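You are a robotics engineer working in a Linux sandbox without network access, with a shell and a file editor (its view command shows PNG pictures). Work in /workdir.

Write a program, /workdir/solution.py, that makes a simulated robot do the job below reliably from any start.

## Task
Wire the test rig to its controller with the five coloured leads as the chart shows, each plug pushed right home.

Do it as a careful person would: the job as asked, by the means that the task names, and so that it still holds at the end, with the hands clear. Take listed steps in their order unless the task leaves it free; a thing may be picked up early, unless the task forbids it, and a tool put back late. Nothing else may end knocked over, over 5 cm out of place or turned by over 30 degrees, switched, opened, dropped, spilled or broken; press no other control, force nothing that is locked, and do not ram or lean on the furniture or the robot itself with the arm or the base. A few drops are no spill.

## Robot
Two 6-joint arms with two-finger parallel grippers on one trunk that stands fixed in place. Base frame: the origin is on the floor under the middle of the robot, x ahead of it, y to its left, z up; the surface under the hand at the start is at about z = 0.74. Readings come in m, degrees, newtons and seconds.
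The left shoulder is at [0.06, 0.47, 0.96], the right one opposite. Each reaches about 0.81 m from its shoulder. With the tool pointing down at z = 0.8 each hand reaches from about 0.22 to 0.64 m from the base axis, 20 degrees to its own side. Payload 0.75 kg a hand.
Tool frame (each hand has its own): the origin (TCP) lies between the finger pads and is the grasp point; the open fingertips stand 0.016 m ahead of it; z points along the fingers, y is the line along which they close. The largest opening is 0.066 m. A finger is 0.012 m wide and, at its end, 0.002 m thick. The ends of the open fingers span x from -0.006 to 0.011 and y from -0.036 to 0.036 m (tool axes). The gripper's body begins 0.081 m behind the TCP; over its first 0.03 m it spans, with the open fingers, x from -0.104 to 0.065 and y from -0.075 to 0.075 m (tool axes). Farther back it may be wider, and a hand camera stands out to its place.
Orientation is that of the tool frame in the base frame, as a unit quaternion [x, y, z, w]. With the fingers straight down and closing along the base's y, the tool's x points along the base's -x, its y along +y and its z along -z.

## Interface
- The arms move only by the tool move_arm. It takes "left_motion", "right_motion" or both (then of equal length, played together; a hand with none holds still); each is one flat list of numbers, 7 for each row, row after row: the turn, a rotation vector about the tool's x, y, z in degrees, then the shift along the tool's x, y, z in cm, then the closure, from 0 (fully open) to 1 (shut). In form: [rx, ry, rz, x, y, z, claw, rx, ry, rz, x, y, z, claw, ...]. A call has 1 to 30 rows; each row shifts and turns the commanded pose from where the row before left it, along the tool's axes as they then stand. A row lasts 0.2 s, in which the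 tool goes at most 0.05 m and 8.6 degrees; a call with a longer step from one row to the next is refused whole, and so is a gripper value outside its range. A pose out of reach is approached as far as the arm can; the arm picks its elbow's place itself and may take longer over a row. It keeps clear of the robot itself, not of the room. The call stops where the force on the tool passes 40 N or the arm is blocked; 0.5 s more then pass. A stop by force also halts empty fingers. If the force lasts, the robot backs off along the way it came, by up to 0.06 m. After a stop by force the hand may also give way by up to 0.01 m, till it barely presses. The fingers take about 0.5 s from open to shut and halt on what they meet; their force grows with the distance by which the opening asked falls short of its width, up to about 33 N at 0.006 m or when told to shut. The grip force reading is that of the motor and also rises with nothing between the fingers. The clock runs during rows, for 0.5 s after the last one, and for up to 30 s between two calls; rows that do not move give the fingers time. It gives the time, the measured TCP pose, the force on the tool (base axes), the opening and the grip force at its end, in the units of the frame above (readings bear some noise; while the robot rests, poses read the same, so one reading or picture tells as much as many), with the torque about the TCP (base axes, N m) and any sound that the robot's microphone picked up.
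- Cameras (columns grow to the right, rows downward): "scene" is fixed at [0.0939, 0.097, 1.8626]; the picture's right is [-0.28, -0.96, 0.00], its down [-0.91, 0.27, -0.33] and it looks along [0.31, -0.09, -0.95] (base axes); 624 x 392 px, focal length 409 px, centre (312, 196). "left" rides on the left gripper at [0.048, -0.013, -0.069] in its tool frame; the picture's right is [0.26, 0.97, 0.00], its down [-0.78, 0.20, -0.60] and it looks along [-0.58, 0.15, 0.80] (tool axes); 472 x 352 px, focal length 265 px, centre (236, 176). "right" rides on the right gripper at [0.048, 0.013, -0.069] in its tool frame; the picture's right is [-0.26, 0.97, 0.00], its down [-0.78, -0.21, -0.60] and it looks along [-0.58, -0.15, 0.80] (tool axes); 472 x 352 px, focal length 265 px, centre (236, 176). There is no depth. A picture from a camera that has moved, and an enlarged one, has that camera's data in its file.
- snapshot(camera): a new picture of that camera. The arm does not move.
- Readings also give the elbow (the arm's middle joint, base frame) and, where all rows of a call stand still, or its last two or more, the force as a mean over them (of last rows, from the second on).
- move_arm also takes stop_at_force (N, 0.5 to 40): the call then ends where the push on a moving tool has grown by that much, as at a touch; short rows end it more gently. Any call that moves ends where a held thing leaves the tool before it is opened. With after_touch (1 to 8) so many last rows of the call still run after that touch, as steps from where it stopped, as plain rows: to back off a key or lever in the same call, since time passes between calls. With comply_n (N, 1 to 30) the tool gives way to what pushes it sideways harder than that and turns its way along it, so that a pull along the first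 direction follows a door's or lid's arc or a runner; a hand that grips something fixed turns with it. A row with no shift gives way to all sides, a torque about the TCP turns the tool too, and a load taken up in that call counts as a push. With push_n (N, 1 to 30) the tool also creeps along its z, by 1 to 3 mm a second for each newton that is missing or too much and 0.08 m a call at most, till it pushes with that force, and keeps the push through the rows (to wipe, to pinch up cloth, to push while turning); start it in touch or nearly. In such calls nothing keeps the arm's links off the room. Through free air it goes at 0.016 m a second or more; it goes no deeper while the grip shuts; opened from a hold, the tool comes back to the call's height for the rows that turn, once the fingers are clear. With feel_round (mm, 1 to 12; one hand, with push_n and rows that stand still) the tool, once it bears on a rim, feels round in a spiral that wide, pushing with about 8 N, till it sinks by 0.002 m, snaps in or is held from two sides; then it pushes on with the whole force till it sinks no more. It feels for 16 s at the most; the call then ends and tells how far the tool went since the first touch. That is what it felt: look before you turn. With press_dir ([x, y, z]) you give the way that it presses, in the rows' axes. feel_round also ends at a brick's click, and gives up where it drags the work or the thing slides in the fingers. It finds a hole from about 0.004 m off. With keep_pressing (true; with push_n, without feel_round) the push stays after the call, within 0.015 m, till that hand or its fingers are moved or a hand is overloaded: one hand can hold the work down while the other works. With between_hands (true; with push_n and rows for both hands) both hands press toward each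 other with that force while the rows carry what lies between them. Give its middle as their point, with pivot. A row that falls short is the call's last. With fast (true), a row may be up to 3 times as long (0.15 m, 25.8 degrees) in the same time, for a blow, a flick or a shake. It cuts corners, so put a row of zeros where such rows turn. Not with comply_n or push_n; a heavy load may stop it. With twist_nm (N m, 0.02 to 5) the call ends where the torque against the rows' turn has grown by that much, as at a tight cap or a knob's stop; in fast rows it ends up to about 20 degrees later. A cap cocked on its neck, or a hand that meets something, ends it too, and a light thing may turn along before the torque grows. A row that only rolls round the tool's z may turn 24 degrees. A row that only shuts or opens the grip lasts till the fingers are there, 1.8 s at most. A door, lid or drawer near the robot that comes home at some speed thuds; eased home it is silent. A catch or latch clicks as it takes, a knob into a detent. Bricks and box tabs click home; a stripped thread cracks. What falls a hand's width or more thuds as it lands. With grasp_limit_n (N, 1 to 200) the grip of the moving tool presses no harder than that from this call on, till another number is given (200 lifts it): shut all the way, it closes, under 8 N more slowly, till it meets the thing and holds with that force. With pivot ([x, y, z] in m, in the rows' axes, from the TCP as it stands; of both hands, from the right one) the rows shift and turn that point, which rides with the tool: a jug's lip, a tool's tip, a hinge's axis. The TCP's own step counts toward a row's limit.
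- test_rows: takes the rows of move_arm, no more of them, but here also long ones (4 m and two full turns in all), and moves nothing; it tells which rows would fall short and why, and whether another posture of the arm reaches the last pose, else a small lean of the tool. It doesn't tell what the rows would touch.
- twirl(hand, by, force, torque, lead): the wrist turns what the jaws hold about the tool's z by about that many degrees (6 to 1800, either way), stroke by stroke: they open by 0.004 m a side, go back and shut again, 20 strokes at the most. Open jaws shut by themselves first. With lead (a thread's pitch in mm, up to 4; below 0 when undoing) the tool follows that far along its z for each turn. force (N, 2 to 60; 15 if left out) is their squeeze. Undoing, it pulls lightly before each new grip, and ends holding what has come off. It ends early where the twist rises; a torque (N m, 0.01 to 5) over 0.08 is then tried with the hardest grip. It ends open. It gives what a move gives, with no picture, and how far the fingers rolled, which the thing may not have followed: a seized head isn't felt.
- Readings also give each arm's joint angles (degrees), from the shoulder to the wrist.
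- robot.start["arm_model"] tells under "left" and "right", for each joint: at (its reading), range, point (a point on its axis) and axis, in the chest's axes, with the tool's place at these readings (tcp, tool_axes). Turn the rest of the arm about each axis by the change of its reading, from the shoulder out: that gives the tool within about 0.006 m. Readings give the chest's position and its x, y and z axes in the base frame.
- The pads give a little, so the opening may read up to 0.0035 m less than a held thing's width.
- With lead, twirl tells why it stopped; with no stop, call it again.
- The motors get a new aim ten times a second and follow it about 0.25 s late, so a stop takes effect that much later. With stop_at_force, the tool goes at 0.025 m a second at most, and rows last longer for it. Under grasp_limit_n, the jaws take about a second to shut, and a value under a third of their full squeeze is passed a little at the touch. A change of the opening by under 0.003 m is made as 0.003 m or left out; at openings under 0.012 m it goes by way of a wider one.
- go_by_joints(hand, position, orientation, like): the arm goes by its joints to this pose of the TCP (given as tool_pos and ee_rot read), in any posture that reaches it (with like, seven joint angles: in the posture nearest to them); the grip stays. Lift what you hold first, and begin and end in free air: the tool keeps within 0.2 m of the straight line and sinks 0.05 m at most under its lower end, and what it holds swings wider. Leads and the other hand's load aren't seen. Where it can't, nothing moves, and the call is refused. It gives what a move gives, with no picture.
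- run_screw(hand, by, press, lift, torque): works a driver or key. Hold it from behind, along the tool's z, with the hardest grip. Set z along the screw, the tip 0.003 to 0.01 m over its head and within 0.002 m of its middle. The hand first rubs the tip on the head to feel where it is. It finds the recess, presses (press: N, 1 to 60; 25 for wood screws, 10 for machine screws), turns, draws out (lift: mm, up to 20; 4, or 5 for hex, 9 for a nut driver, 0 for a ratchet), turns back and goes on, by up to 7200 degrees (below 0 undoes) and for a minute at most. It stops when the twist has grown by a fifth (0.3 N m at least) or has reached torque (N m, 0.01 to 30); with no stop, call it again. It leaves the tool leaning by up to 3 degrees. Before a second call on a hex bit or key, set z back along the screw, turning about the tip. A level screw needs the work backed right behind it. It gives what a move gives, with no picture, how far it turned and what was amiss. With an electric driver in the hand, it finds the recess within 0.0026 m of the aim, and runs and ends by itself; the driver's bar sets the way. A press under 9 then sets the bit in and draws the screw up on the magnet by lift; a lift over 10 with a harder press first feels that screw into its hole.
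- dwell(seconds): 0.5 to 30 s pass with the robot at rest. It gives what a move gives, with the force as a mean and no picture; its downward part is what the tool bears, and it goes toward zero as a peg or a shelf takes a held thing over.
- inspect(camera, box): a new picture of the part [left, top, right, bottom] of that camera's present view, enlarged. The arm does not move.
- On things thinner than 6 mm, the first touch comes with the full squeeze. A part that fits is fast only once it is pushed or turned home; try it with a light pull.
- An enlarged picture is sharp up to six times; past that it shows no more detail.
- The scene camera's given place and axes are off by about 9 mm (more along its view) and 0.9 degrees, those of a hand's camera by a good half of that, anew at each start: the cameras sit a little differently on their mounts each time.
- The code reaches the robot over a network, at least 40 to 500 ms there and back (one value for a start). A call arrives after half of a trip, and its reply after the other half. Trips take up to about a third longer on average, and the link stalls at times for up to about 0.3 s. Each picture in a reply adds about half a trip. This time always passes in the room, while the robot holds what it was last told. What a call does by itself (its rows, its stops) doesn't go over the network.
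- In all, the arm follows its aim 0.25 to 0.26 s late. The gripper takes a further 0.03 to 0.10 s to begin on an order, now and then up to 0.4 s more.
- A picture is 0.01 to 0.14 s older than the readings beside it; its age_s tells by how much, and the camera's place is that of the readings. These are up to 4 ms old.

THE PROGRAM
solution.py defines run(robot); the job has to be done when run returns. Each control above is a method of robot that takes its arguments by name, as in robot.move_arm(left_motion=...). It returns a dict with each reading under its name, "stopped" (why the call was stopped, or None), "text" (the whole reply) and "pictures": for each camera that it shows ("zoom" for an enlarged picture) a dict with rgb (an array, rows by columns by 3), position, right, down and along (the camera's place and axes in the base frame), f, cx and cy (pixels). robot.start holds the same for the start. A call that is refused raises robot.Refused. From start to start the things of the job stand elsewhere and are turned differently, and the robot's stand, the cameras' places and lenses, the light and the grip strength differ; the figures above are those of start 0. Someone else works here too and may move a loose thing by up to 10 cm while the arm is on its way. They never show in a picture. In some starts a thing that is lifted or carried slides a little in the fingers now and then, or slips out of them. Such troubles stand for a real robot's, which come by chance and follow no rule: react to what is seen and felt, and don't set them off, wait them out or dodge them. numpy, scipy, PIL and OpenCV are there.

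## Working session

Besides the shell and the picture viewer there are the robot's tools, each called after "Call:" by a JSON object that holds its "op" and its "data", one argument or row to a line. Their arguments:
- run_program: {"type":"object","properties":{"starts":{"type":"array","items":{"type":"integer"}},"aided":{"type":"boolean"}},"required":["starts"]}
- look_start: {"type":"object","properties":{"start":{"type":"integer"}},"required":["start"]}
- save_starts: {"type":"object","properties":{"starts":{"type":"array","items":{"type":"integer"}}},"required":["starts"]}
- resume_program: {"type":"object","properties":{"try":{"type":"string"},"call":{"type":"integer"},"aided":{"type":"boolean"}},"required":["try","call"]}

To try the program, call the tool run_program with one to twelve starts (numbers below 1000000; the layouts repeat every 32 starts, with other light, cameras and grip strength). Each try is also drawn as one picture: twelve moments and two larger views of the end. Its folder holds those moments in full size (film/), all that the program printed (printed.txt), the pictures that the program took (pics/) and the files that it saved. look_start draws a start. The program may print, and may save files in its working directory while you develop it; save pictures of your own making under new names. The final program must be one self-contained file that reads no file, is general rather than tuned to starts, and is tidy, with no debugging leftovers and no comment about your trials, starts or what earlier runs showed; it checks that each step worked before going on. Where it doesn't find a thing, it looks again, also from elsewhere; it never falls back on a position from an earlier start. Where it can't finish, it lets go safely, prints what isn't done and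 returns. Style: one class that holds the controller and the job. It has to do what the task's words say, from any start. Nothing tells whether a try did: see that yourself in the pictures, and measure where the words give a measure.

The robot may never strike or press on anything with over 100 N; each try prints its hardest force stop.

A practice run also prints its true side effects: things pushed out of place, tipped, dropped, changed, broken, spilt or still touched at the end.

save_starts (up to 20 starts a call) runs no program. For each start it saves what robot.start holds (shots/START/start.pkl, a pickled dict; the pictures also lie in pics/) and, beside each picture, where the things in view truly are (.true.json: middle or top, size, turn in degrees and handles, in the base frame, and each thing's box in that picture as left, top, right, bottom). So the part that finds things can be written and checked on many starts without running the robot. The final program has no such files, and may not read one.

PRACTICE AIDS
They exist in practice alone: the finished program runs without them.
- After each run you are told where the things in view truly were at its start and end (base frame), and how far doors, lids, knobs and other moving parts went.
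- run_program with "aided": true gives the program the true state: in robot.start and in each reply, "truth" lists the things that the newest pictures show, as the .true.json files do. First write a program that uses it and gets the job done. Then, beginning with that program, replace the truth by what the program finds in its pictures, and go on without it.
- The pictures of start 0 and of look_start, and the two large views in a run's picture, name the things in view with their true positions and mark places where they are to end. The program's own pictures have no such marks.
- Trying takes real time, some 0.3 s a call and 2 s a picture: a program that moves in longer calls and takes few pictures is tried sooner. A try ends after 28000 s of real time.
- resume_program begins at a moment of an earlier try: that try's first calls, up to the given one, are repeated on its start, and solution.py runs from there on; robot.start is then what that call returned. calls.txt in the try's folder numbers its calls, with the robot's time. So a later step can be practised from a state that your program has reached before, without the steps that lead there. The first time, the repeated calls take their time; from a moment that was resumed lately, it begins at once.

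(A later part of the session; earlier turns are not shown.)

Call:
{"op": "run_program", "data": {
  "starts": [4,6,10,11,13,15,18,19,30,31,44,48]
}}

```text
start 4: the program ran to its end; ended at 3470 s after 2648 calls; force stops 2, the hardest at 40 N; side effects: none; picture: runs/026_start4/film.png
truly, at the start (base frame, m): red lead middle [0.334, 0.027, 0.743]; red plug middle [0.327, 0.374, 0.748], turned 4.0 degrees; red plug middle [0.336, -0.321, 0.748], turned 3.0 degrees; black lead middle [0.237, -0.053, 0.743]; black plug middle [0.231, 0.273, 0.748], turned 2.0 degrees; black plug middle [0.244, -0.38, 0.748], turned 2.0 degrees; yellow lead middle [0.369, -0.055, 0.744]; yellow plug middle [0.271, 0.25, 0.748], turned 16.0 degrees; yellow plug middle [0.435, -0.368, 0.748], turned 13.0 degrees; green lead middle [0.271, 0.028, 0.743]; green plug middle [0.257, 0.388, 0.748], turned 3.0 degrees; green plug middle [0.287, -0.332, 0.748], turned 3.0 degrees; blue lead middle [0.414, 0.061, 0.743]; blue plug middle [0.369, 0.394, 0.748], turned 9.0 degrees; blue plug middle [0.458, -0.272, 0.748], turned 9.0 degrees
truly, at the end (base frame, m): red lead middle [0.344, 0.166, 0.757]; red plug middle [0.481, 0.41, 0.79], turned -90.0 degrees; red plug middle [0.481, -0.035, 0.79], turned 93.0 degrees; black lead middle [0.366, 0.134, 0.761]; black plug middle [0.481, 0.345, 0.79], turned -90.0 degrees; black plug middle [0.481, -0.095, 0.79], turned -91.0 degrees; yellow lead middle [0.375, 0.02, 0.759]; yellow plug middle [0.479, 0.255, 0.79], turned -90.0 degrees; yellow plug middle [0.479, -0.235, 0.79], turned 90.0 degrees; green lead middle [0.314, -0.014, 0.751]; green plug middle [0.258, 0.337, 0.748], turned 5.0 degrees;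 green plug middle [0.479, -0.295, 0.791], turned 37.0 degrees; blue lead middle [0.345, 0.03, 0.758]; blue plug middle [0.479, 0.105, 0.79], turned -82.0 degrees; blue plug middle [0.479, -0.175, 0.79], turned 100.0 degrees
left hand, green lead: the plug cannot be gripped firmly
left hand, green lead: the plug cannot be gripped firmly
left hand, green lead: the plug cannot be gripped firmly
left hand, green lead: the plug cannot be gripped firmly
left hand, green lead: the plug cannot be gripped firmly
left hand, green lead: the plug cannot be gripped firmly
left hand, green lead: the socket is empty
left hand, green lead: the plug cannot be gripped firmly
left hand, green lead: the plug cannot be gripped firmly
left hand, green lead: the plug cannot be gripped firmly
left hand, green lead: the socket is empty
left hand, green lead: the socket is empty
left hand, green lead: the plug cannot be gripped firmly
left hand, green lead: the plug cannot be gripped firmly
left hand, green lead: the plug cannot be gripped firmly
left hand, green lead: the socket is empty
left hand, green lead: the plug cannot be gripped firmly
left hand, green lead: the plug cannot be gripped firmly
left hand, green lead: the plug cannot be gripped firmly
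left hand, green lead: the socket is empty
left hand, green lead: the socket is empty
left hand, green lead: the plug cannot be gripped firmly
left hand, green lead: the plug cannot be gripped firmly
left hand, green lead: the plug cannot be gripped firmly
left hand, green lead: the socket is empty
left hand, green lead: the plug cannot be gripped firmly
left hand, green lead: the plug cannot be gripped firmly
left hand, green lead: the plug cannot be gripped firmly
left hand, green lead: the socket is empty
left hand, green lead: the plug cannot be gripped firmly
left hand, green lead: the socket is empty
Not done: the green plug is not home in the rig
gaps [0.4, 0.2, 0.4, 0.6, 0.3, 0.6, 0.9, 0.6, 0.4] real 3530

start 6: the program ran to its end; ended at 443 s after 361 calls; force stops 7, the hardest at 40 N; side effects: none; picture: runs/026_start6/film.png
truly, at the start (base frame, m): red lead middle [0.311, -0.066, 0.743]; red plug middle [0.306, 0.284, 0.748], turned 2.0 degrees; red plug middle [0.315, -0.417, 0.748], turned 2.0 degrees; black lead middle [0.282, -0.011, 0.743]; black plug middle [0.268, 0.315, 0.748], turned 3.0 degrees; black plug middle [0.296, -0.338, 0.748], turned 3.0 degrees; yellow lead middle [0.433, -0.08, 0.744]; yellow plug middle [0.522, 0.225, 0.748], turned 145.0 degrees; yellow plug middle [0.385, -0.4, 0.748], turned -7.0 degrees; green lead middle [0.378, 0.095, 0.743]; green plug middle [0.404, 0.454, 0.748], turned -3.0 degrees; green plug middle [0.354, -0.265, 0.748], turned -3.0 degrees; blue lead middle [0.469, 0.129, 0.743]; blue plug middle [0.506, 0.463, 0.748], turned -5.0 degrees; blue plug middle [0.432, -0.206, 0.748], turned -5.0 degrees
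truly, at the end (base frame, m): red lead middle [0.385, 0.19, 0.758]; red plug middle [0.531, 0.41, 0.79], turned -90.0 degrees; red plug middle [0.531, -0.035, 0.79], turned -91.0 degrees; black lead middle [0.403, 0.127, 0.762]; black plug middle [0.531, 0.345, 0.79], turned -111.0 degrees; black plug middle [0.531, -0.095, 0.79], turned -85.0 degrees; yellow lead middle [0.428, 0.015, 0.759]; yellow plug middle [0.529, 0.255, 0.79], turned 89.0 degrees; yellow plug middle [0.529, -0.235, 0.79], turned 88.0 degrees; green lead middle [0.388, -0.049, 0.757]; green plug middle [0.529, 0.18, 0.79], turned -87.0 degrees; green plug middle [0.529, -0.295, 0.791], turned -48.0 degrees; blue lead middle [0.441, 0.016, 0.764]; blue plug middle [0.529, 0.105, 0.79], turned 89.0 degrees; blue plug middle [0.529, -0.175, 0.79], turned 93.0 degrees

gaps [0.4, 0.1, 0.5, 0.4, 0.3, 0.2, -0.1, 0.4, 0.5, 0.2] real 726

start 10: the program ran to its end; ended at 556 s after 393 calls; force stops 7, the hardest at 40 N; side effects: none; picture: runs/026_start10/film.png
truly, at the start (base frame, m): red lead middle [0.323, -0.067, 0.743]; red plug middle [0.407, 0.267, 0.748], turned 168.0 degrees; red plug middle [0.28, -0.408, 0.748], turned -10.0 degrees; black lead middle [0.278, 0.002, 0.743]; black plug middle [0.3, 0.328, 0.748], turned -3.0 degrees; black plug middle [0.256, -0.323, 0.748], turned -3.0 degrees; yellow lead middle [0.49, 0.028, 0.743]; yellow plug middle [0.488, 0.352, 0.748], turned 2.0 degrees; yellow plug middle [0.494, -0.297, 0.748], turned 2.0 degrees; green lead middle [0.355, 0.024, 0.743]; green plug middle [0.346, 0.383, 0.748], turned 2.0 degrees; green plug middle [0.37, -0.336, 0.748], turned 3.0 degrees; blue lead middle [0.44, 0.106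, 0.743]; blue plug middle [0.451, 0.442, 0.748], turned -1.0 degrees; blue plug middle [0.429, -0.231, 0.748], turned -1.0 degrees
truly, at the end (base frame, m): red lead middle [0.388, 0.181, 0.758]; red plug middle [0.531, 0.41, 0.79], turned -89.0 degrees; red plug middle [0.531, -0.035, 0.79], turned -91.0 degrees; black lead middle [0.402, 0.125, 0.764]; black plug middle [0.531, 0.345, 0.79], turned -89.0 degrees; black plug middle [0.531, -0.095, 0.79], turned 117.0 degrees; yellow lead middle [0.426, 0.01, 0.759]; yellow plug middle [0.529, 0.255, 0.79], turned 94.0 degrees; yellow plug middle [0.529, -0.235, 0.79], turned 101.0 degrees; green lead middle [0.386, -0.052, 0.761]; green plug middle [0.529, 0.18, 0.79], turned 101.0 degrees; green plug middle [0.529, -0.295, 0.79], turned 66.0 degrees; blue lead middle [0.381, -0.013, 0.758]; blue plug middle [0.529, 0.105, 0.79], turned -90.0 degrees; blue plug middle [0.529, -0.175, 0.79], turned 127.0 degrees

gaps [0.5, 0.3, 0.6, 0.6, 0.9, 0.2, 0.2, 0.4, 0.1, 0.3] real 836

start 11: the program ran to its end; ended at 1340 s after 1027 calls; force stops 4, the hardest at 40 N; side effects: none; picture: runs/026_start11/film.png
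truly, at the start (base frame, m): red lead middle [0.333, -0.076, 0.743]; red plug middle [0.343, 0.273, 0.748], turned -8.0 degrees; red plug middle [0.332, -0.426, 0.748], turned 2.0 degrees; black lead middle [0.307, 0.028, 0.744]; black plug middle [0.336, 0.351, 0.748], turned 172.0 degrees; black plug middle [0.373, -0.275, 0.748], turned 39.0 degrees; yellow lead middle [0.421, 0.014, 0.743]; yellow plug middle [0.419, 0.338, 0.748], turned 2.0 degrees; yellow plug middle [0.424, -0.31, 0.748], turned 1.0 degrees; green lead middle [0.245, -0.141, 0.743]; green plug middle [0.226, -0.501, 0.748], turned -1.0 degrees; blue lead middle [0.306, -0.072, 0.744]; blue plug middle [0.369, 0.259, 0.748], turned -9.0 degrees; blue plug middle [0.264, -0.404, 0.748], turned 4.0 degrees
truly, at the end (base frame, m): red lead middle [0.347, 0.12, 0.755]; red plug middle [0.481, 0.36, 0.79], turned -72.0 degrees; red plug middle [0.481, -0.085, 0.79], turned 90.0 degrees; black lead middle [0.344, 0.071, 0.753]; black plug middle [0.481, 0.295, 0.79], turned -86.0 degrees; black plug middle [0.367, -0.236, 0.748], turned 30.0 degrees; yellow lead middle [0.376, -0.04, 0.759]; yellow plug middle [0.479, 0.205, 0.79], turned 96.0 degrees; yellow plug middle [0.479, -0.285, 0.79], turned 91.0 degrees; green lead middle [0.35, -0.101, 0.756]; green plug middle [0.479, 0.13, 0.79], turned -87.0 degrees; green plug middle [0.479, -0.345, 0.79], turned -91.0 degrees; blue lead middle [0.293, -0.153, 0.751]; blue plug middle [0.479, 0.055, 0.79], turned -115.0 degrees; blue plug middle [0.255, -0.473, 0.748], turned -178.0 degrees
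right hand, blue lead: no plug lies flat where it was seen
right hand, black lead: no plug lies flat where it was seen
right hand, red lead: no plug lies flat where it was seen
right hand, blue lead: no plug lies flat where it was seen
right hand, red lead: no plug lies flat where it was seen
right hand, black lead: no plug lies flat where it was seen
right hand, blue lead: no plug lies flat where it was seen
right hand, blue lead: no plug lies flat where it was seen
right hand, black lead: no plug lies flat where it was seen
right hand, black lead: no plug lies flat where it was seen
left hand, red lead: the socket is empty
left hand, blue lead: the socket is empty
right hand, red lead: the socket is empty
right hand, black lead: the socket is empty
right hand, blue lead: the socket is empty
right hand, black lead: no plug lies flat where it was seen
right hand, black lead: no plug lies flat where it was seen
right hand, blue lead: no plug lies flat where it was seen
right hand, blue lead: no plug lies flat where it was seen
right hand, blue lead: no plug lies flat where it was seen
left hand, blue lead: the socket is empty
right hand, black lead: the socket is empty
right hand, blue lead: the socket is empty
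right hand, blue lead: no plug lies flat where it was seen
right hand, blue lead: no plug lies flat where it was seen
right hand, blue lead: no plug lies flat where it was seen
right hand, blue lead: no plug lies flat where it was seen
right hand, black lead: the socket is empty
right hand, black lead: the cord cannot be reached
right hand, black lead: the socket is empty
right hand, black lead: the cord cannot be reached
right hand, black lead: the socket is empty
right hand, blue lead: the socket is empty
Not done: the black plug is not home in the controller
Not done: the blue plug is not home in the controller
gaps [0.7, 0.6, 0.4, 0.5, 0.4, 0.2, -0.1, 0.4] real 1736

start 13: the program ran to its end; ended at 506 s after 427 calls; force stops 6, the hardest at 40 N; side effects: none; picture: runs/026_start13/film.png
truly, at the start (base frame, m): red lead middle [0.358, -0.047, 0.743]; red plug middle [0.357, 0.303, 0.748], turned -4.0 degrees; red plug middle [0.37, -0.397, 0.748], turned 3.0 degrees; black lead middle [0.263, -0.091, 0.743]; black plug middle [0.257, 0.235, 0.748], turned 2.0 degrees; black plug middle [0.269, -0.418, 0.748], turned 2.0 degrees; yellow lead middle [0.421, -0.03, 0.743]; yellow plug middle [0.411, 0.294, 0.748], turned 3.0 degrees; yellow plug middle [0.432, -0.354, 0.748], turned 3.0 degrees; green lead middle [0.319, 0.108, 0.743]; green plug middle [0.364, 0.465, 0.748], turned -6.0 degrees; green plug middle [0.276, -0.25, 0.748], turned -5.0 degrees; blue lead middle [0.378, 0.037, 0.743]; blue plug middle [0.394, 0.373, 0.748], turned -2.0 degrees; blue plug middle [0.361, -0.299, 0.748], turned -17.0 degrees
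truly, at the end (base frame, m): red lead middle [0.345, 0.176, 0.756]; red plug middle [0.481, 0.41, 0.79], turned -89.0 degrees; red plug middle [0.481, -0.035, 0.79], turned -95.0 degrees; black lead middle [0.352, 0.129, 0.764]; black plug middle [0.481, 0.345, 0.79], turned 93.0 degrees; black plug middle [0.481, -0.095, 0.79], turned 71.0 degrees; yellow lead middle [0.376, 0.011, 0.759]; yellow plug middle [0.479, 0.255, 0.79], turned -89.0 degrees; yellow plug middle [0.479, -0.235, 0.79], turned 75.0 degrees; green lead middle [0.342, -0.046, 0.759]; green plug middle [0.479, 0.18, 0.791], turned -105.0 degrees; green plug middle [0.479, -0.295, 0.79], turned -67.0 degrees; blue lead middle [0.355, 0.031, 0.761]; blue plug middle [0.479, 0.105, 0.79], turned -95.0 degrees; blue plug middle [0.479, -0.175, 0.79], turned -87.0 degrees

gaps [0.1, -0.0, 0.2, 0.3, 0.5, 0.2, -0.2, 0.3, 0.1, 0.2] real 893

start 15: the program ran to its end; ended at 434 s after 375 calls; force stops 2, the hardest at 40 N; side effects: none; picture: runs/026_start15/film.png
truly, at the start (base frame, m): red lead middle [0.413, 0.099, 0.743]; red plug middle [0.39, 0.449, 0.748], turned 5.0 degrees; red plug middle [0.435, -0.251, 0.748], turned 5.0 degrees; black lead middle [0.239, 0.023, 0.743]; black plug middle [0.231, 0.35, 0.748], turned 3.0 degrees; black plug middle [0.263, -0.301, 0.748], turned 14.0 degrees; yellow lead middle [0.359, -0.112, 0.744]; yellow plug middle [0.4, 0.208, 0.748], turned 5.0 degrees; yellow plug middle [0.327, -0.433, 0.748], turned -5.0 degrees; green lead middle [0.276, -0.015, 0.743]; green plug middle [0.313, 0.342, 0.748], turned -3.0 degrees; green plug middle [0.237, -0.371, 0.748], turned 2.0 degrees; blue lead middle [0.379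, -0.005, 0.743]; blue plug middle [0.357, 0.326, 0.748], turned 2.0 degrees; blue plug middle [0.401, -0.335, 0.748], turned -1.0 degrees
truly, at the end (base frame, m): red lead middle [0.342, 0.129, 0.756]; red plug middle [0.481, 0.36, 0.79], turned -78.0 degrees; red plug middle [0.481, -0.085, 0.79], turned 91.0 degrees; black lead middle [0.351, 0.078, 0.764]; black plug middle [0.481, 0.295, 0.79], turned -90.0 degrees; black plug middle [0.481, -0.145, 0.79], turned -89.0 degrees; yellow lead middle [0.371, -0.041, 0.764]; yellow plug middle [0.479, 0.205, 0.79], turned -92.0 degrees; yellow plug middle [0.479, -0.285, 0.79], turned -73.0 degrees; green lead middle [0.336, -0.105, 0.76]; green plug middle [0.479, 0.13, 0.791], turned 169.0 degrees; green plug middle [0.479, -0.345, 0.791], turned -83.0 degrees; blue lead middle [0.328, -0.051, 0.757]; blue plug middle [0.479, 0.055, 0.79], turned -85.0 degrees; blue plug middle [0.479, -0.225, 0.79], turned 109.0 degrees

gaps [0.5, 0.6, 0.4, 0.5, 0.7, 0.5, 0.7, 0.5, 0.4, 0.7] real 726

start 18: the program ran to its end; ended at 453 s after 367 calls; force stops 8, the hardest at 40 N; side effects: none; picture: runs/026_start18/film.png
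truly, at the start (base frame, m): red lead middle [0.376, -0.055, 0.743]; red plug middle [0.395, 0.295, 0.748], turned -2.0 degrees; red plug middle [0.355, -0.405, 0.748], turned -2.0 degrees; black lead middle [0.291, 0.099, 0.743]; black plug middle [0.281, 0.425, 0.748], turned 3.0 degrees; black plug middle [0.301, -0.227, 0.748], turned 3.0 degrees; yellow lead middle [0.488, -0.028, 0.743]; yellow plug middle [0.487, 0.296, 0.748], turned 1.0 degrees; yellow plug middle [0.489, -0.352, 0.748], turned 1.0 degrees; green lead middle [0.33, 0.057, 0.743]; green plug middle [0.316, 0.417, 0.748], turned 3.0 degrees; green plug middle [0.344, -0.303, 0.748], turned 3.0 degrees; blue lead middle [0.435, 0.101, 0.743]; blue plug middle [0.427, 0.437, 0.748], turned 2.0 degrees; blue plug middle [0.442, -0.235, 0.748], turned 2.0 degrees
truly, at the end (base frame, m): red lead middle [0.39, 0.179, 0.757]; red plug middle [0.531, 0.41, 0.79], turned -88.0 degrees; red plug middle [0.531, -0.035, 0.79], turned -90.0 degrees; black lead middle [0.402, 0.127, 0.763]; black plug middle [0.531, 0.345, 0.79], turned -92.0 degrees; black plug middle [0.531, -0.095, 0.79], turned -121.0 degrees; yellow lead middle [0.427, 0.011, 0.76]; yellow plug middle [0.529, 0.255, 0.791], turned 104.0 degrees; yellow plug middle [0.529, -0.235, 0.791], turned 73.0 degrees; green lead middle [0.387, -0.052, 0.758]; green plug middle [0.529, 0.18, 0.79], turned 101.0 degrees; green plug middle [0.529, -0.295, 0.79], turned 90.0 degrees; blue lead middle [0.392, 0.018, 0.758]; blue plug middle [0.529, 0.105, 0.79], turned -105.0 degrees; blue plug middle [0.529, -0.175, 0.79], turned -81.0 degrees

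gaps [0.2, 0.2, 0.4, -0.0, 0.3, 1.0, -0.0, 0.3, 0.6, 0.5] real 750

start 19: the program ran to its end; ended at 620 s after 400 calls; force stops 3, the hardest at 40 N; side effects: none; picture: runs/026_start19/film.png
truly, at the start (base frame, m): red lead middle [0.254, -0.187, 0.743]; red plug middle [0.211, 0.16, 0.748], turned 3.0 degrees; red plug middle [0.282, -0.536, 0.748], turned 8.0 degrees; black lead middle [0.232, -0.036, 0.743]; black plug middle [0.236, 0.289, 0.748], turned 5.0 degrees; black plug middle [0.228, -0.358, 0.748], turned 17.0 degrees; yellow lead middle [0.424, 0.004, 0.743]; yellow plug middle [0.429, 0.328, 0.748], turned 0.0 degrees; yellow plug middle [0.418, -0.321, 0.748], turned 0.0 degrees; green lead middle [0.309, -0.073, 0.743]; green plug middle [0.292, 0.286, 0.748], turned 4.0 degrees; green plug middle [0.328, -0.433, 0.748], turned 4.0 degrees; blue lead middle [0.35, -0.173, 0.743]; blue plug middle [0.355, 0.163, 0.748], turned 0.0 degrees; blue plug middle [0.344, -0.509, 0.748], turned 0.0 degrees
truly, at the end (base frame, m): red lead middle [0.336, 0.087, 0.758]; red plug middle [0.481, 0.31, 0.79], turned -89.0 degrees; red plug middle [0.481, -0.135, 0.79], turned 90.0 degrees; black lead middle [0.352, 0.027, 0.763]; black plug middle [0.481, 0.245, 0.79], turned -89.0 degrees; black plug middle [0.481, -0.195, 0.79], turned -89.0 degrees; yellow lead middle [0.375, -0.09, 0.76]; yellow plug middle [0.479, 0.155, 0.79], turned 87.0 degrees; yellow plug middle [0.479, -0.335, 0.79], turned 90.0 degrees; green lead middle [0.337, -0.155, 0.757]; green plug middle [0.479, 0.08, 0.79], turned -94.0 degrees; green plug middle [0.479, -0.396, 0.79], turned -85.0 degrees; blue lead middle [0.396, -0.151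, 0.76]; blue plug middle [0.479, 0.005, 0.79], turned -88.0 degrees; blue plug middle [0.479, -0.275, 0.79], turned 58.0 degrees

gaps [0.3, 0.7, 0.7, 0.4, 0.4, 0.2, 0.4, -0.0, 0.3, -0.1] real 863

start 30: the program ran to its end; ended at 439 s after 369 calls; force stops 5, the hardest at 40 N; side effects: none; picture: runs/026_start30/film.png
truly, at the start (base frame, m): red lead middle [0.336, -0.094, 0.744]; red plug middle [0.302, 0.253, 0.748], turned -4.0 degrees; red plug middle [0.341, -0.442, 0.748], turned 2.0 degrees; black lead middle [0.22, -0.024, 0.743]; black plug middle [0.225, 0.303, 0.748], turned 0.0 degrees; black plug middle [0.215, -0.35, 0.748], turned 0.0 degrees; yellow lead middle [0.446, -0.073, 0.743]; yellow plug middle [0.466, 0.25, 0.748], turned -3.0 degrees; yellow plug middle [0.426, -0.397, 0.748], turned -3.0 degrees; green lead middle [0.334, 0.058, 0.743]; green plug middle [0.376, 0.415, 0.748], turned -6.0 degrees; green plug middle [0.292, -0.299, 0.748], turned -6.0 degrees; blue lead middle [0.427, 0.043, 0.743]; blue plug middle [0.457, 0.378, 0.748], turned -4.0 degrees; blue plug middle [0.396, -0.292, 0.748], turned -4.0 degrees
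truly, at the end (base frame, m): red lead middle [0.356, 0.104, 0.759]; red plug middle [0.481, 0.36, 0.79], turned -92.0 degrees; red plug middle [0.482, -0.085, 0.79], turned 92.0 degrees; black lead middle [0.351, 0.076, 0.762]; black plug middle [0.482, 0.295, 0.79], turned -89.0 degrees; black plug middle [0.481, -0.145, 0.79], turned 85.0 degrees; yellow lead middle [0.377, -0.042, 0.758]; yellow plug middle [0.479, 0.205, 0.79], turned 94.0 degrees; yellow plug middle [0.479, -0.285, 0.791], turned 87.0 degrees; green lead middle [0.355, -0.077, 0.759]; green plug middle [0.479, 0.13, 0.79], turned -109.0 degrees; green plug middle [0.479, -0.345, 0.79], turned 77.0 degrees; blue lead middle [0.352, -0.03, 0.758]; blue plug middle [0.479, 0.055, 0.79], turned -86.0 degrees; blue plug middle [0.479, -0.225, 0.79], turned -124.0 degrees

gaps [0.5, 0.5, 0.8, 0.4, 0.6, 0.4, 0.1, 0.3, 0.3, -0.2] real 752

start 31: the program ran to its end; ended at 495 s after 398 calls; force stops 1, the hardest at 40 N; side effects: none; picture: runs/026_start31/film.png
truly, at the start (base frame, m): red lead middle [0.325, -0.042, 0.743]; red plug middle [0.329, 0.309, 0.748], turned 0.0 degrees; red plug middle [0.32, -0.392, 0.748], turned 0.0 degrees; black lead middle [0.232, -0.034, 0.743]; black plug middle [0.244, 0.292, 0.748], turned -1.0 degrees; black plug middle [0.219, -0.36, 0.748], turned -1.0 degrees; yellow lead middle [0.429, -0.135, 0.743]; yellow plug middle [0.422, 0.189, 0.748], turned 2.0 degrees; yellow plug middle [0.437, -0.46, 0.748], turned 2.0 degrees; green lead middle [0.305, 0.037, 0.743]; green plug middle [0.31, 0.397, 0.748], turned 1.0 degrees; green plug middle [0.302, -0.324, 0.748], turned 0.0 degrees; blue lead middle [0.292,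 -0.11, 0.744]; blue plug middle [0.395, 0.194, 0.748], turned -45.0 degrees; blue plug middle [0.264, -0.443, 0.748], turned -2.0 degrees
truly, at the end (base frame, m): red lead middle [0.344, 0.121, 0.755]; red plug middle [0.481, 0.36, 0.79], turned 89.0 degrees; red plug middle [0.481, -0.085, 0.79], turned 91.0 degrees; black lead middle [0.353, 0.077, 0.761]; black plug middle [0.481, 0.295, 0.79], turned -92.0 degrees; black plug middle [0.481, -0.145, 0.79], turned 91.0 degrees; yellow lead middle [0.377, -0.042, 0.759]; yellow plug middle [0.479, 0.205, 0.791], turned 102.0 degrees; yellow plug middle [0.479, -0.285, 0.79], turned 90.0 degrees; green lead middle [0.336, -0.104, 0.759]; green plug middle [0.479, 0.13, 0.79], turned -100.0 degrees; green plug middle [0.479, -0.345, 0.79], turned 54.0 degrees; blue lead middle [0.349, -0.027, 0.757]; blue plug middle [0.479, 0.055, 0.79], turned -92.0 degrees; blue plug middle [0.479, -0.225, 0.79], turned -97.0 degrees

gaps [0.2, 0.2, 0.4, 0.4, 0.9, 0.5, 0.1, 0.6, 0.6, 0.5] real 774

start 44: the program ran to its end; ended at 479 s after 381 calls; force stops 2, the hardest at 40 N; side effects: none; picture: runs/026_start44/film.png
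truly, at the start (base frame, m): red lead middle [0.437, -0.08, 0.743]; red plug middle [0.445, 0.269, 0.748], turned -1.0 degrees; red plug middle [0.428, -0.428, 0.748], turned -2.0 degrees; black lead middle [0.217, 0.0, 0.743]; black plug middle [0.22, 0.327, 0.748], turned 1.0 degrees; black plug middle [0.215, -0.326, 0.748], turned 1.0 degrees; yellow lead middle [0.422, -0.022, 0.744]; yellow plug middle [0.391, 0.3, 0.748], turned -163.0 degrees; yellow plug middle [0.465, -0.337, 0.748], turned 17.0 degrees; green lead middle [0.309, -0.071, 0.743]; green plug middle [0.279, 0.288, 0.748], turned 6.0 degrees; green plug middle [0.34, -0.43, 0.748], turned 6.0 degrees; blue lead middle [0.405, 0.074, 0.743]; blue plug middle [0.418, 0.41, 0.748], turned -1.0 degrees; blue plug middle [0.391, -0.262, 0.748], turned -1.0 degrees
truly, at the end (base frame, m): red lead middle [0.408, 0.135, 0.76]; red plug middle [0.481, 0.41, 0.79], turned -89.0 degrees; red plug middle [0.481, -0.035, 0.79], turned 86.0 degrees; black lead middle [0.355, 0.115, 0.763]; black plug middle [0.481, 0.345, 0.79], turned -90.0 degrees; black plug middle [0.481, -0.095, 0.79], turned -59.0 degrees; yellow lead middle [0.403, 0.024, 0.76]; yellow plug middle [0.479, 0.255, 0.79], turned -104.0 degrees; yellow plug middle [0.479, -0.235, 0.791], turned -84.0 degrees; green lead middle [0.337, -0.058, 0.758]; green plug middle [0.479, 0.18, 0.79], turned -98.0 degrees; green plug middle [0.479, -0.295, 0.791], turned 49.0 degrees; blue lead middle [0.371, 0.029, 0.76]; blue plug middle [0.479, 0.105, 0.79], turned 115.0 degrees; blue plug middle [0.479, -0.175, 0.79], turned 96.0 degrees

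gaps [0.6, 0.1, 0.2, 0.1, -0.0, 0.4, 0.3, 0.9, 0.8, 0.8] real 825

start 48: the program ran to its end; ended at 545 s after 483 calls; force stops 7, the hardest at 40 N; side effects: none; picture: runs/026_start48/film.png
truly, at the start (base frame, m): red lead middle [0.42, 0.095, 0.743]; red plug middle [0.375, 0.441, 0.748], turned 9.0 degrees; red plug middle [0.462, -0.248, 0.748], turned 1.0 degrees; black lead middle [0.213, 0.004, 0.743]; black plug middle [0.218, 0.33, 0.748], turned 0.0 degrees; black plug middle [0.208, -0.323, 0.748], turned 0.0 degrees; yellow lead middle [0.395, -0.111, 0.743]; yellow plug middle [0.458, 0.206, 0.748], turned -13.0 degrees; yellow plug middle [0.334, -0.43, 0.748], turned -10.0 degrees; green lead middle [0.28, -0.087, 0.743]; green plug middle [0.278, 0.273, 0.748], turned 1.0 degrees; green plug middle [0.284, -0.448, 0.748], turned 1.0 degrees; blue lead middle [0.367, 0.014, 0.743]; blue plug middle [0.373, 0.35, 0.748], turned 0.0 degrees; blue plug middle [0.361, -0.323, 0.748], turned -5.0 degrees
truly, at the end (base frame, m): red lead middle [0.339, 0.137, 0.757]; red plug middle [0.481, 0.36, 0.79], turned -74.0 degrees; red plug middle [0.481, -0.085, 0.79], turned 90.0 degrees; black lead middle [0.354, 0.077, 0.761]; black plug middle [0.481, 0.295, 0.79], turned 51.0 degrees; black plug middle [0.481, -0.145, 0.79], turned 95.0 degrees; yellow lead middle [0.377, -0.036, 0.758]; yellow plug middle [0.479, 0.205, 0.79], turned 89.0 degrees; yellow plug middle [0.479, -0.285, 0.79], turned 99.0 degrees; green lead middle [0.339, -0.102, 0.757]; green plug middle [0.479, 0.13, 0.79], turned -94.0 degrees; green plug middle [0.479, -0.345, 0.79], turned 93.0 degrees; blue lead middle [0.348, -0.031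, 0.757]; blue plug middle [0.479, 0.055, 0.79], turned -82.0 degrees; blue plug middle [0.479, -0.225, 0.79], turned 77.0 degrees

gaps [0.1, 0.1, 0.4, 0.4, 0.9, 0.5, 0.1, 0.4, 0.4, 0.2] real 986
```

```bash
cd /workdir && ls && wc -l src/*.py && ls runs | tail -30
```

```text
base.py
black_views.pkl
dev.py
ed.py
ef.py
fing.py
k1.py
k10.py
k11.py
k12.py
k13.py
k14.py
k15.py
k16.py
k17.py
k18.py
k19.py
k2.py
k3.py
k4.py
k5.py
k6.py
k7.py
k8.py
k9.py
kin.py
lay.pkl
lay.py
lg.py
mk.py
mock.py
mont.py
pan.pkl
paneldim.py
pics
plugdim.py
reach.pkl
rec.py
runs
sheet.py
sheet2.py
shots
solution.py
src
src_v1
src_v2
src_v3
src_v4
start0
t1.py
t2.py
t3.py
t4.py
t5.py
t6.py
t7.py
t8.py
t9.py
u.py
v
views.py
w10.pkl
x.py
x1.py
x2.py
x3.py
x4.py
x5.py
x6.py
x7.py
x7h.py
x8.py
x9.py
  136 src/a_head.py
  179 src/b_arm.py
  190 src/c_see.py
  149 src/d_find.py
   61 src/e_job.py
  688 src/f_job.py
 1403 total
021_start2
021_start37
021_start9
022_start12
022_start16
022_start17
022_start21
022_start24
022_start27
022_start28
022_start34
022_start41
022_start5
022_start7
022_start8
023_start41
024_start12
025_start41
026_start10
026_start11
026_start13
026_start15
026_start18
026_start19
026_start30
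026_start31
026_start4
026_start44
026_start48
026_start6
```

```bash
cd /workdir && cat src/a_head.py src/b_arm.py
```

```text
"""Wire the test rig to its controller with the five coloured leads.

The scene camera shows where the boxes and the loose plugs lie.  Each hand
camera is calibrated on its own fingers and then measures plugs and sockets by
fitting their outlines.  The left hand serves the rig, the right hand the
controller.  Lengths are in metres; poses are 4 x 4 matrices in the base frame.
"""
from copy import deepcopy
from itertools import combinations, permutations, product
from types import SimpleNamespace

import cv2
import numpy as np
from scipy.optimize import least_squares
from scipy.spatial.transform import Rotation

TABLE = 0.74
SIDE = {"left": 1.0, "right": -1.0}
OTHER = {"left": "right", "right": "left"}
JOINTS = [0, 1, 3, 4, 5, 6]
# Where the full turn begins within which each joint's angle is counted; the wrist never goes the long way round.
WINDOWS = np.radians([-180, -180, -180, -180, -180, -125])
# The angle by which a joint trails its command, and how it grows for each metre of reach.
FRICTION = np.radians([0.15, 0.4, 0.33, 0, 0.18, 0])
FRICTION_PER_REACH = np.radians([0, 1.15, 0, 0, 0, 0])
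# The joints' stiffness in N m per radian.
STIFFNESS = np.array([150.0, 105.0, 225.0, 80.0, 90.0, 20.0])
MOST_SAG = np.array([0.02] * 3 + [0.05] * 3)

# A plug's frame: origin in the middle of its front face, x along the pin.
PLUG_RADIUS, PLUG_BODY, PLUG_LENGTH, CORD_LENGTH = 0.0074, 0.0275, 0.041, 0.63
PIN = {"red": 0.014, "black": 0.014, "yellow": 0.009, "green": 0.009, "blue": 0.009}
# What a lying plug looks like from above: ranges in mm along and across it from its body's middle,
# and how much its colour there speaks for it.  They are the body, the cord, and the table around them.
PLUG_PATTERN = (((-14, 14), (-9, 6.5), 1.0), ((-36, -17), (-9, 2), 0.3), ((-22, 22), (10.5, 15), -1.2),
                ((-36, -24), (5.5, 10), -0.4), ((20, 34), (-9, 6), -0.6))
CHART = {"red": (0, 0), "black": (1, 1), "yellow": (2, 3), "green": (3, 4), "blue": (4, 2)}

# A box's frame: origin in the middle of its front bottom edge, x into the box.
RIG = dict(name="rig", width=0.39, depth=0.17, height=0.085, socket_height=0.05,
           sockets=(0.155, 0.09, 0.0, -0.075, -0.15), machinery=(0.04, 0.21))
CONTROLLER = dict(name="controller", width=0.34, depth=0.16, height=0.125, socket_height=0.05,
                  sockets=(0.13, 0.07, -0.01, -0.07, -0.13), machinery=(0.14, 0.3))
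BOX_SPACING = 0.421
DISC_RADIUS = 0.0115

# Corners of a finger in the tool frame, y counted outward from its pad.
TIP_BACK, TIP_OUTER, TIP_FRONT = (0.008, 0, 0.016), (0.008, 0.0019, 0.016), (-0.0018, 0, 0.016)
RIDGE_BACK, RIDGE_FRONT = (0.014, 0.015, -0.014), (-0.0127, 0.003, -0.014)
KNUCKLE = ((0.02, 0.028, -0.044), (0.03, 0.006, -0.044), (-0.0236, 0.006, -0.044),
           (0.026, 0.03, -0.06), (0.026, 0.007, -0.06), (-0.02, 0.007, -0.06))
HEEL = (0.011, 0.0019, 0.016)
FULL_OPENING = 0.066
# Edges of the gripper's rail, housing and camera, as x, half width and z.
BODY = ((-0.025, 0.076, -0.078), (0.025, 0.076, -0.078), (-0.025, 0.076, -0.1), (0.025, 0.076, -0.1),
        (-0.104, 0.04, -0.1), (-0.113, 0.04, -0.123), (-0.06, 0.04, -0.09), (0.066, 0.035, -0.06))

# The robot keeps its hands out of the space behind this x and below this z.
TRUNK = (0.172, 0.93)

TILT = 25.0
# How far behind a plug's face the fingers may take it, with the openings that they then read.
ON_BODY, ON_SLEEVE = (0.0135, 0.0165), (0.002, 0.009)
FIRM_PLACE = 0.016
GRIP_PLACES = {FIRM_PLACE: ON_BODY, 0.008: ON_BODY, 0.024: ON_BODY, 0.043: ON_SLEEVE}
PUSHES = (2, 6, 9, 12, 14, 16, 18, 20, 22)
HOME_GAP = 0.0018


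def frame(position=(0, 0, 0), rotation=None):
    pose = np.eye(4)
    pose[:3, 3] = position
    if rotation is not None:
        pose[:3, :3] = rotation
    return pose


def turn(axes, *degrees):
    """The pose turned about its own axes, one after the other."""
    angles = degrees if len(degrees) > 1 else degrees[0]
    return frame(rotation=Rotation.from_euler(axes.upper(), angles, degrees=True).as_matrix())


def carry(pose, points):
    return np.asarray(points) @ pose[:3, :3].T + pose[:3, 3]


def gap(goal, pose):
    """Shift and rotation vector, in base axes, that take pose to goal."""
    spin = Rotation.from_matrix(goal[:3, :3] @ pose[:3, :3].T).as_rotvec()
    return np.r_[goal[:3, 3] - pose[:3, 3], spin]


def nudge(pose, change):
    """The inverse of gap."""
    spin = Rotation.from_rotvec(change[3:]).as_matrix()
    return frame(pose[:3, 3] + change[:3], spin @ pose[:3, :3])


def is_close(goal, pose, distance, degrees):
    way = gap(goal, pose)
    return norm(way[:3]) < distance and norm(way[3:]) < np.radians(degrees)


def heading(pose):
    return np.degrees(np.arctan2(pose[1, 0], pose[0, 0]))


def attitude(tilt, roll=0.0):
    """The tool's axes in the frame of a plug that it holds from above."""
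    return turn("xy", roll, 180.0 - tilt)


def hovering(tool):
    """The pose from which the hand camera looks at what the tool is to grip."""
    return tool @ frame((0.025, 0, -0.085))


inverse = np.linalg.inv
norm = np.linalg.norm


class Wiring:
    def __init__(self, robot):
        self.robot = robot
        self.state = robot.start
        self.arms = {hand: self.describe_arm(hand) for hand in SIDE}
        self.boxes = {"left": SimpleNamespace(**RIG, surveyed=False),
                      "right": SimpleNamespace(**CONTROLLER, surveyed=False)}
        self.scene = self.view_of(robot.start["pictures"]["scene"])
        # How far each plug that is in its socket stands out, by hand and colour.
        self.plugged = {}
        self.table = None
        self.troubles = []
        self.shunned = []

    def describe_arm(self, hand):
        start = self.robot.start
        model = {key: np.array(value) for key, value in start["arm_model"][hand].items()}
        chest = frame(start["chest position"], np.transpose(start["chest axes"]))
        axes = model["axis"][JOINTS] @ chest[:3, :3].T
        picture = self.view_of(start["pictures"][hand])
        reading = self.reading(hand)
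        return SimpleNamespace(
            axes=axes / norm(axes, axis=1)[:, None], points=carry(chest, model["point"][JOINTS]),
            rest=np.radians(model["at"][JOINTS]), limits=np.radians(model["range"][JOINTS]), tool=reading,
            offsets=np.zeros(6), aim=reading, lead=np.zeros(6), sag=np.zeros(6), claw=0.0, load=None,
            lens=picture, mount=inverse(reading) @ picture.pose)

    def reading(self, hand):
        rotation = Rotation.from_quat(self.state[hand + "_ee_rot"]).as_matrix()
        return frame(self.state[hand + "_tool_pos"], rotation)

    def pose(self, hand):
        """The tool's true pose: its reading, corrected for the joints' offsets."""
        return self.correction(hand, self.joints(hand), self.arms[hand].offsets) @ self.reading(hand)

    def correction(self, hand, angles, offsets):
        return self.forward(hand, angles + offsets)[0] @ inverse(self.forward(hand, angles)[0])

    def opening(self, hand):
        return self.state[hand + "_opening"]

    def joints(self, hand):
        return np.radians(self.state[hand + "_joint angles"])[JOINTS]

    def forward(self, hand, angles):
        """The tool's pose and Jacobian at these joint angles."""
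        arm, link, lines = self.arms[hand], np.eye(4), []
        spins = Rotation.from_rotvec(arm.axes * (angles - arm.rest)[:, None]).as_matrix()
        for axis, point, spin in zip(arm.axes, arm.points, spins):
            lines.append((link[:3, :3] @ axis, carry(link, point)))
            link = link @ frame(point - spin @ point, spin)
        tool = link @ arm.tool
        axes, points = np.swapaxes(lines, 0, 1)
        return tool, np.hstack([np.cross(axes, tool[:3, 3] - points), axes]).T

    def solve(self, hand, pose, angles):
        """Joint angles near the given ones that reach the pose, or None."""
        for _ in range(30):
            tool, jacobian = self.forward(hand, angles)
            miss = gap(pose, tool)
            if np.abs(miss).max() < 3e-5:
                return angles
            step = np.linalg.solve(jacobian.T @ jacobian + 1e-6 * np.eye(6), jacobian.T @ miss)
            angles = angles + step * min(1.0, 0.4 / np.abs(step).max())
        return None

    def posture(self, hand, pose, near=None):
        """Joint readings that reach a true pose, or None.

        A short way from the readings given as near, the arm keeps its posture;
        elsewhere it takes the one whose wrist is not flipped.
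        """
        arm = self.arms[hand]
        if near is not None and is_close(pose, self.forward(hand, near + arm.offsets)[0], 0.06, 25):
            angles = self.solve(hand, pose, near + arm.offsets)
            if angles is not None:
                return angles - arm.offsets
        angles = self.solve(hand, pose, arm.rest)
        if angles is None:
            return None
        if angles[4] < 0:
            angles = angles * (1, 1, 1, 1, -1, 1) + np.radians([0, 0, 0, 180, 0, 180])
        return (angles - arm.offsets - WINDOWS) % (2 * np.pi) + WINDOWS

    def spare_reach(self, hand, pose):
        """How many degrees the joints stay off their ends and singularities at this pose."""
        angles, limits = self.posture(hand, pose), self.arms[hand].limits
        if angles is None:
            return -90.0
        spare = np.degrees(np.minimum(angles - limits[:, 0], limits[:, 1] - angles).min())
        return min(spare, (np.degrees(angles[2]) - 25) / 2, np.degrees(angles[4]) - 4)

    def aims_between(self, hand, start, end, count, push):
        """Commands that take the tool straight between two postures, the wrist turning evenly.

        Each joint's command leads it by what its friction and its share of the push take.
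        """
        arm, aims, last = self.arms[hand], [], start
        first, final = (self.forward(hand, angles)[0][:3, 3] for angles in (start, end))
        for share in np.arange(1, count + 1) / count:
            angles, point = start + share * (end - start), first + share * (final - first)
            for _ in range(4):
                tool, jacobian = self.forward(hand, angles)
                angles[:3] += np.linalg.solve(jacobian[:3, :3], point - tool[:3, 3])
            step, give, last = (angles - last) * count, 0.0, angles
            if push is not None:
                step = np.linalg.lstsq(jacobian, np.r_[push / norm(push), 0, 0, 0], rcond=0.01)[0]
                give = jacobian.T @ np.r_[push, np.cross(0.012 * tool[:3, 2], push)] / STIFFNESS
            friction = FRICTION + FRICTION_PER_REACH * norm((point - arm.points[1])[:2])
            arm.lead = np.where(np.abs(step) > 0.001, np.sign(step) * friction, arm.lead)
            aims.append(nudge(tool, arm.sag + jacobian @ (arm.lead + give)))
        return aims

    def rows_to(self, hand, aims, stride):
        """Rows that take the commanded pose through these poses."""
        arm, rows = self.arms[hand], []
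        for aim in aims:
            whole = gap(aim, arm.aim)
            count = max(1, int(np.ceil(max(norm(whole[:3]) / stride, norm(whole[3:]) / 0.145))))
            for _ in range(count):
                back = arm.aim[:3, :3].T / count
                row = [*np.degrees(back @ whole[3:]), *(100 * back @ whole[:3]), arm.claw]
                arm.aim = nudge(arm.aim, whole / count)
                rows.append([float(value) for value in row])
        return rows

    def play(self, rows):
        """Send rows to one or both hands; returns why they were stopped, or None."""
        length = max(map(len, rows.values()))
        for first in range(0, length, 30):
            motions = {hand + "_motion": sum(own[first:first + 30], []) for hand, own in rows.items()}
            self.state = self.robot.move_arm(**motions)
            if self.state["stopped"]:
                for hand in rows:
                    self.arms[hand].aim, self.arms[hand].lead = self.reading(hand), np.zeros(6)
                return self.state["stopped"]
        return None

    def still(self, hand):
        return [0.0] * 6 + [self.arms[hand].claw]

    def drive(self, ways, stride=0.04, push=None):
        """Take each hand through its poses, in step; returns why they were stopped, or None."""
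        starts, rows, legs = {}, {hand: [] for hand in ways}, []
        for hand, poses in ways.items():
            arm, angles = self.arms[hand], self.joints(hand)
            if push is None:
                sag = gap(arm.aim, self.reading(hand)) - self.forward(hand, angles)[1] @ arm.lead
                arm.sag = np.clip(sag, -MOST_SAG, MOST_SAG)
            starts[hand] = self.posture(hand, self.pose(hand), angles)
        for poses in zip(*ways.values()):
            ends = {hand: self.posture(hand, pose, starts[hand]) for hand, pose in zip(ways, poses)}
            if any(angles is None for angles in (*starts.values(), *ends.values())):
                return "a pose is out of reach"
            ends = {hand: np.clip(ends[hand], *(self.arms[hand].limits + (0.04, -0.04)).T) for hand in ways}
            legs.append({hand: (starts[hand], ends[hand]) for hand in ways})
            starts = ends
        for leg in legs:
            count = max(self.steps(hand, *leg[hand], stride) for hand in ways)
            for hand in ways:
                aims = self.aims_between(hand, *leg[hand], count, push)
                rows[hand] += self.rows_to(hand, aims, min(1.5 * stride, 0.049))
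            length = max(map(len, rows.values())) + (count > 3 and leg is legs[-1])
            for hand, own in rows.items():
                own += [self.still(hand)] * (length - len(own))
        return self.play(rows)

    def steps(self, hand, start, end, stride):
        way = gap(self.forward(hand, end)[0], self.forward(hand, start)[0])
        return 1 + int(max(norm(way[:3]) / stride, norm(way[3:]) / 0.125, np.abs(end - start).max() / 0.16))

    def move_hands(self, ways, stride=0.04):
        stopped = self.drive(ways, stride)
        if stopped:
            raise RuntimeError(stopped)

    def move(self, hand, *poses, stride=0.04):
        self.move_hands({hand: poses}, stride)

    def settle(self, hand, goal, within, tries):
        """Work the tool onto the goal, unless it bears on the table."""
        for _ in range(tries):
            if not is_close(goal, self.pose(hand), within, 1.0) and self.state[hand + "_ft_force"][2] < 15:
                self.move(hand, goal, stride=0.012)

    def set_claw(self, hand, opening):
        """Set the opening that the fingers take during the next move."""
        self.arms[hand].claw = float(np.clip(1 - opening / FULL_OPENING, 0, 1))

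    def set_opening(self, hand, opening):
        self.set_claw(hand, opening)
        self.play({hand: [self.still(hand)]})
```

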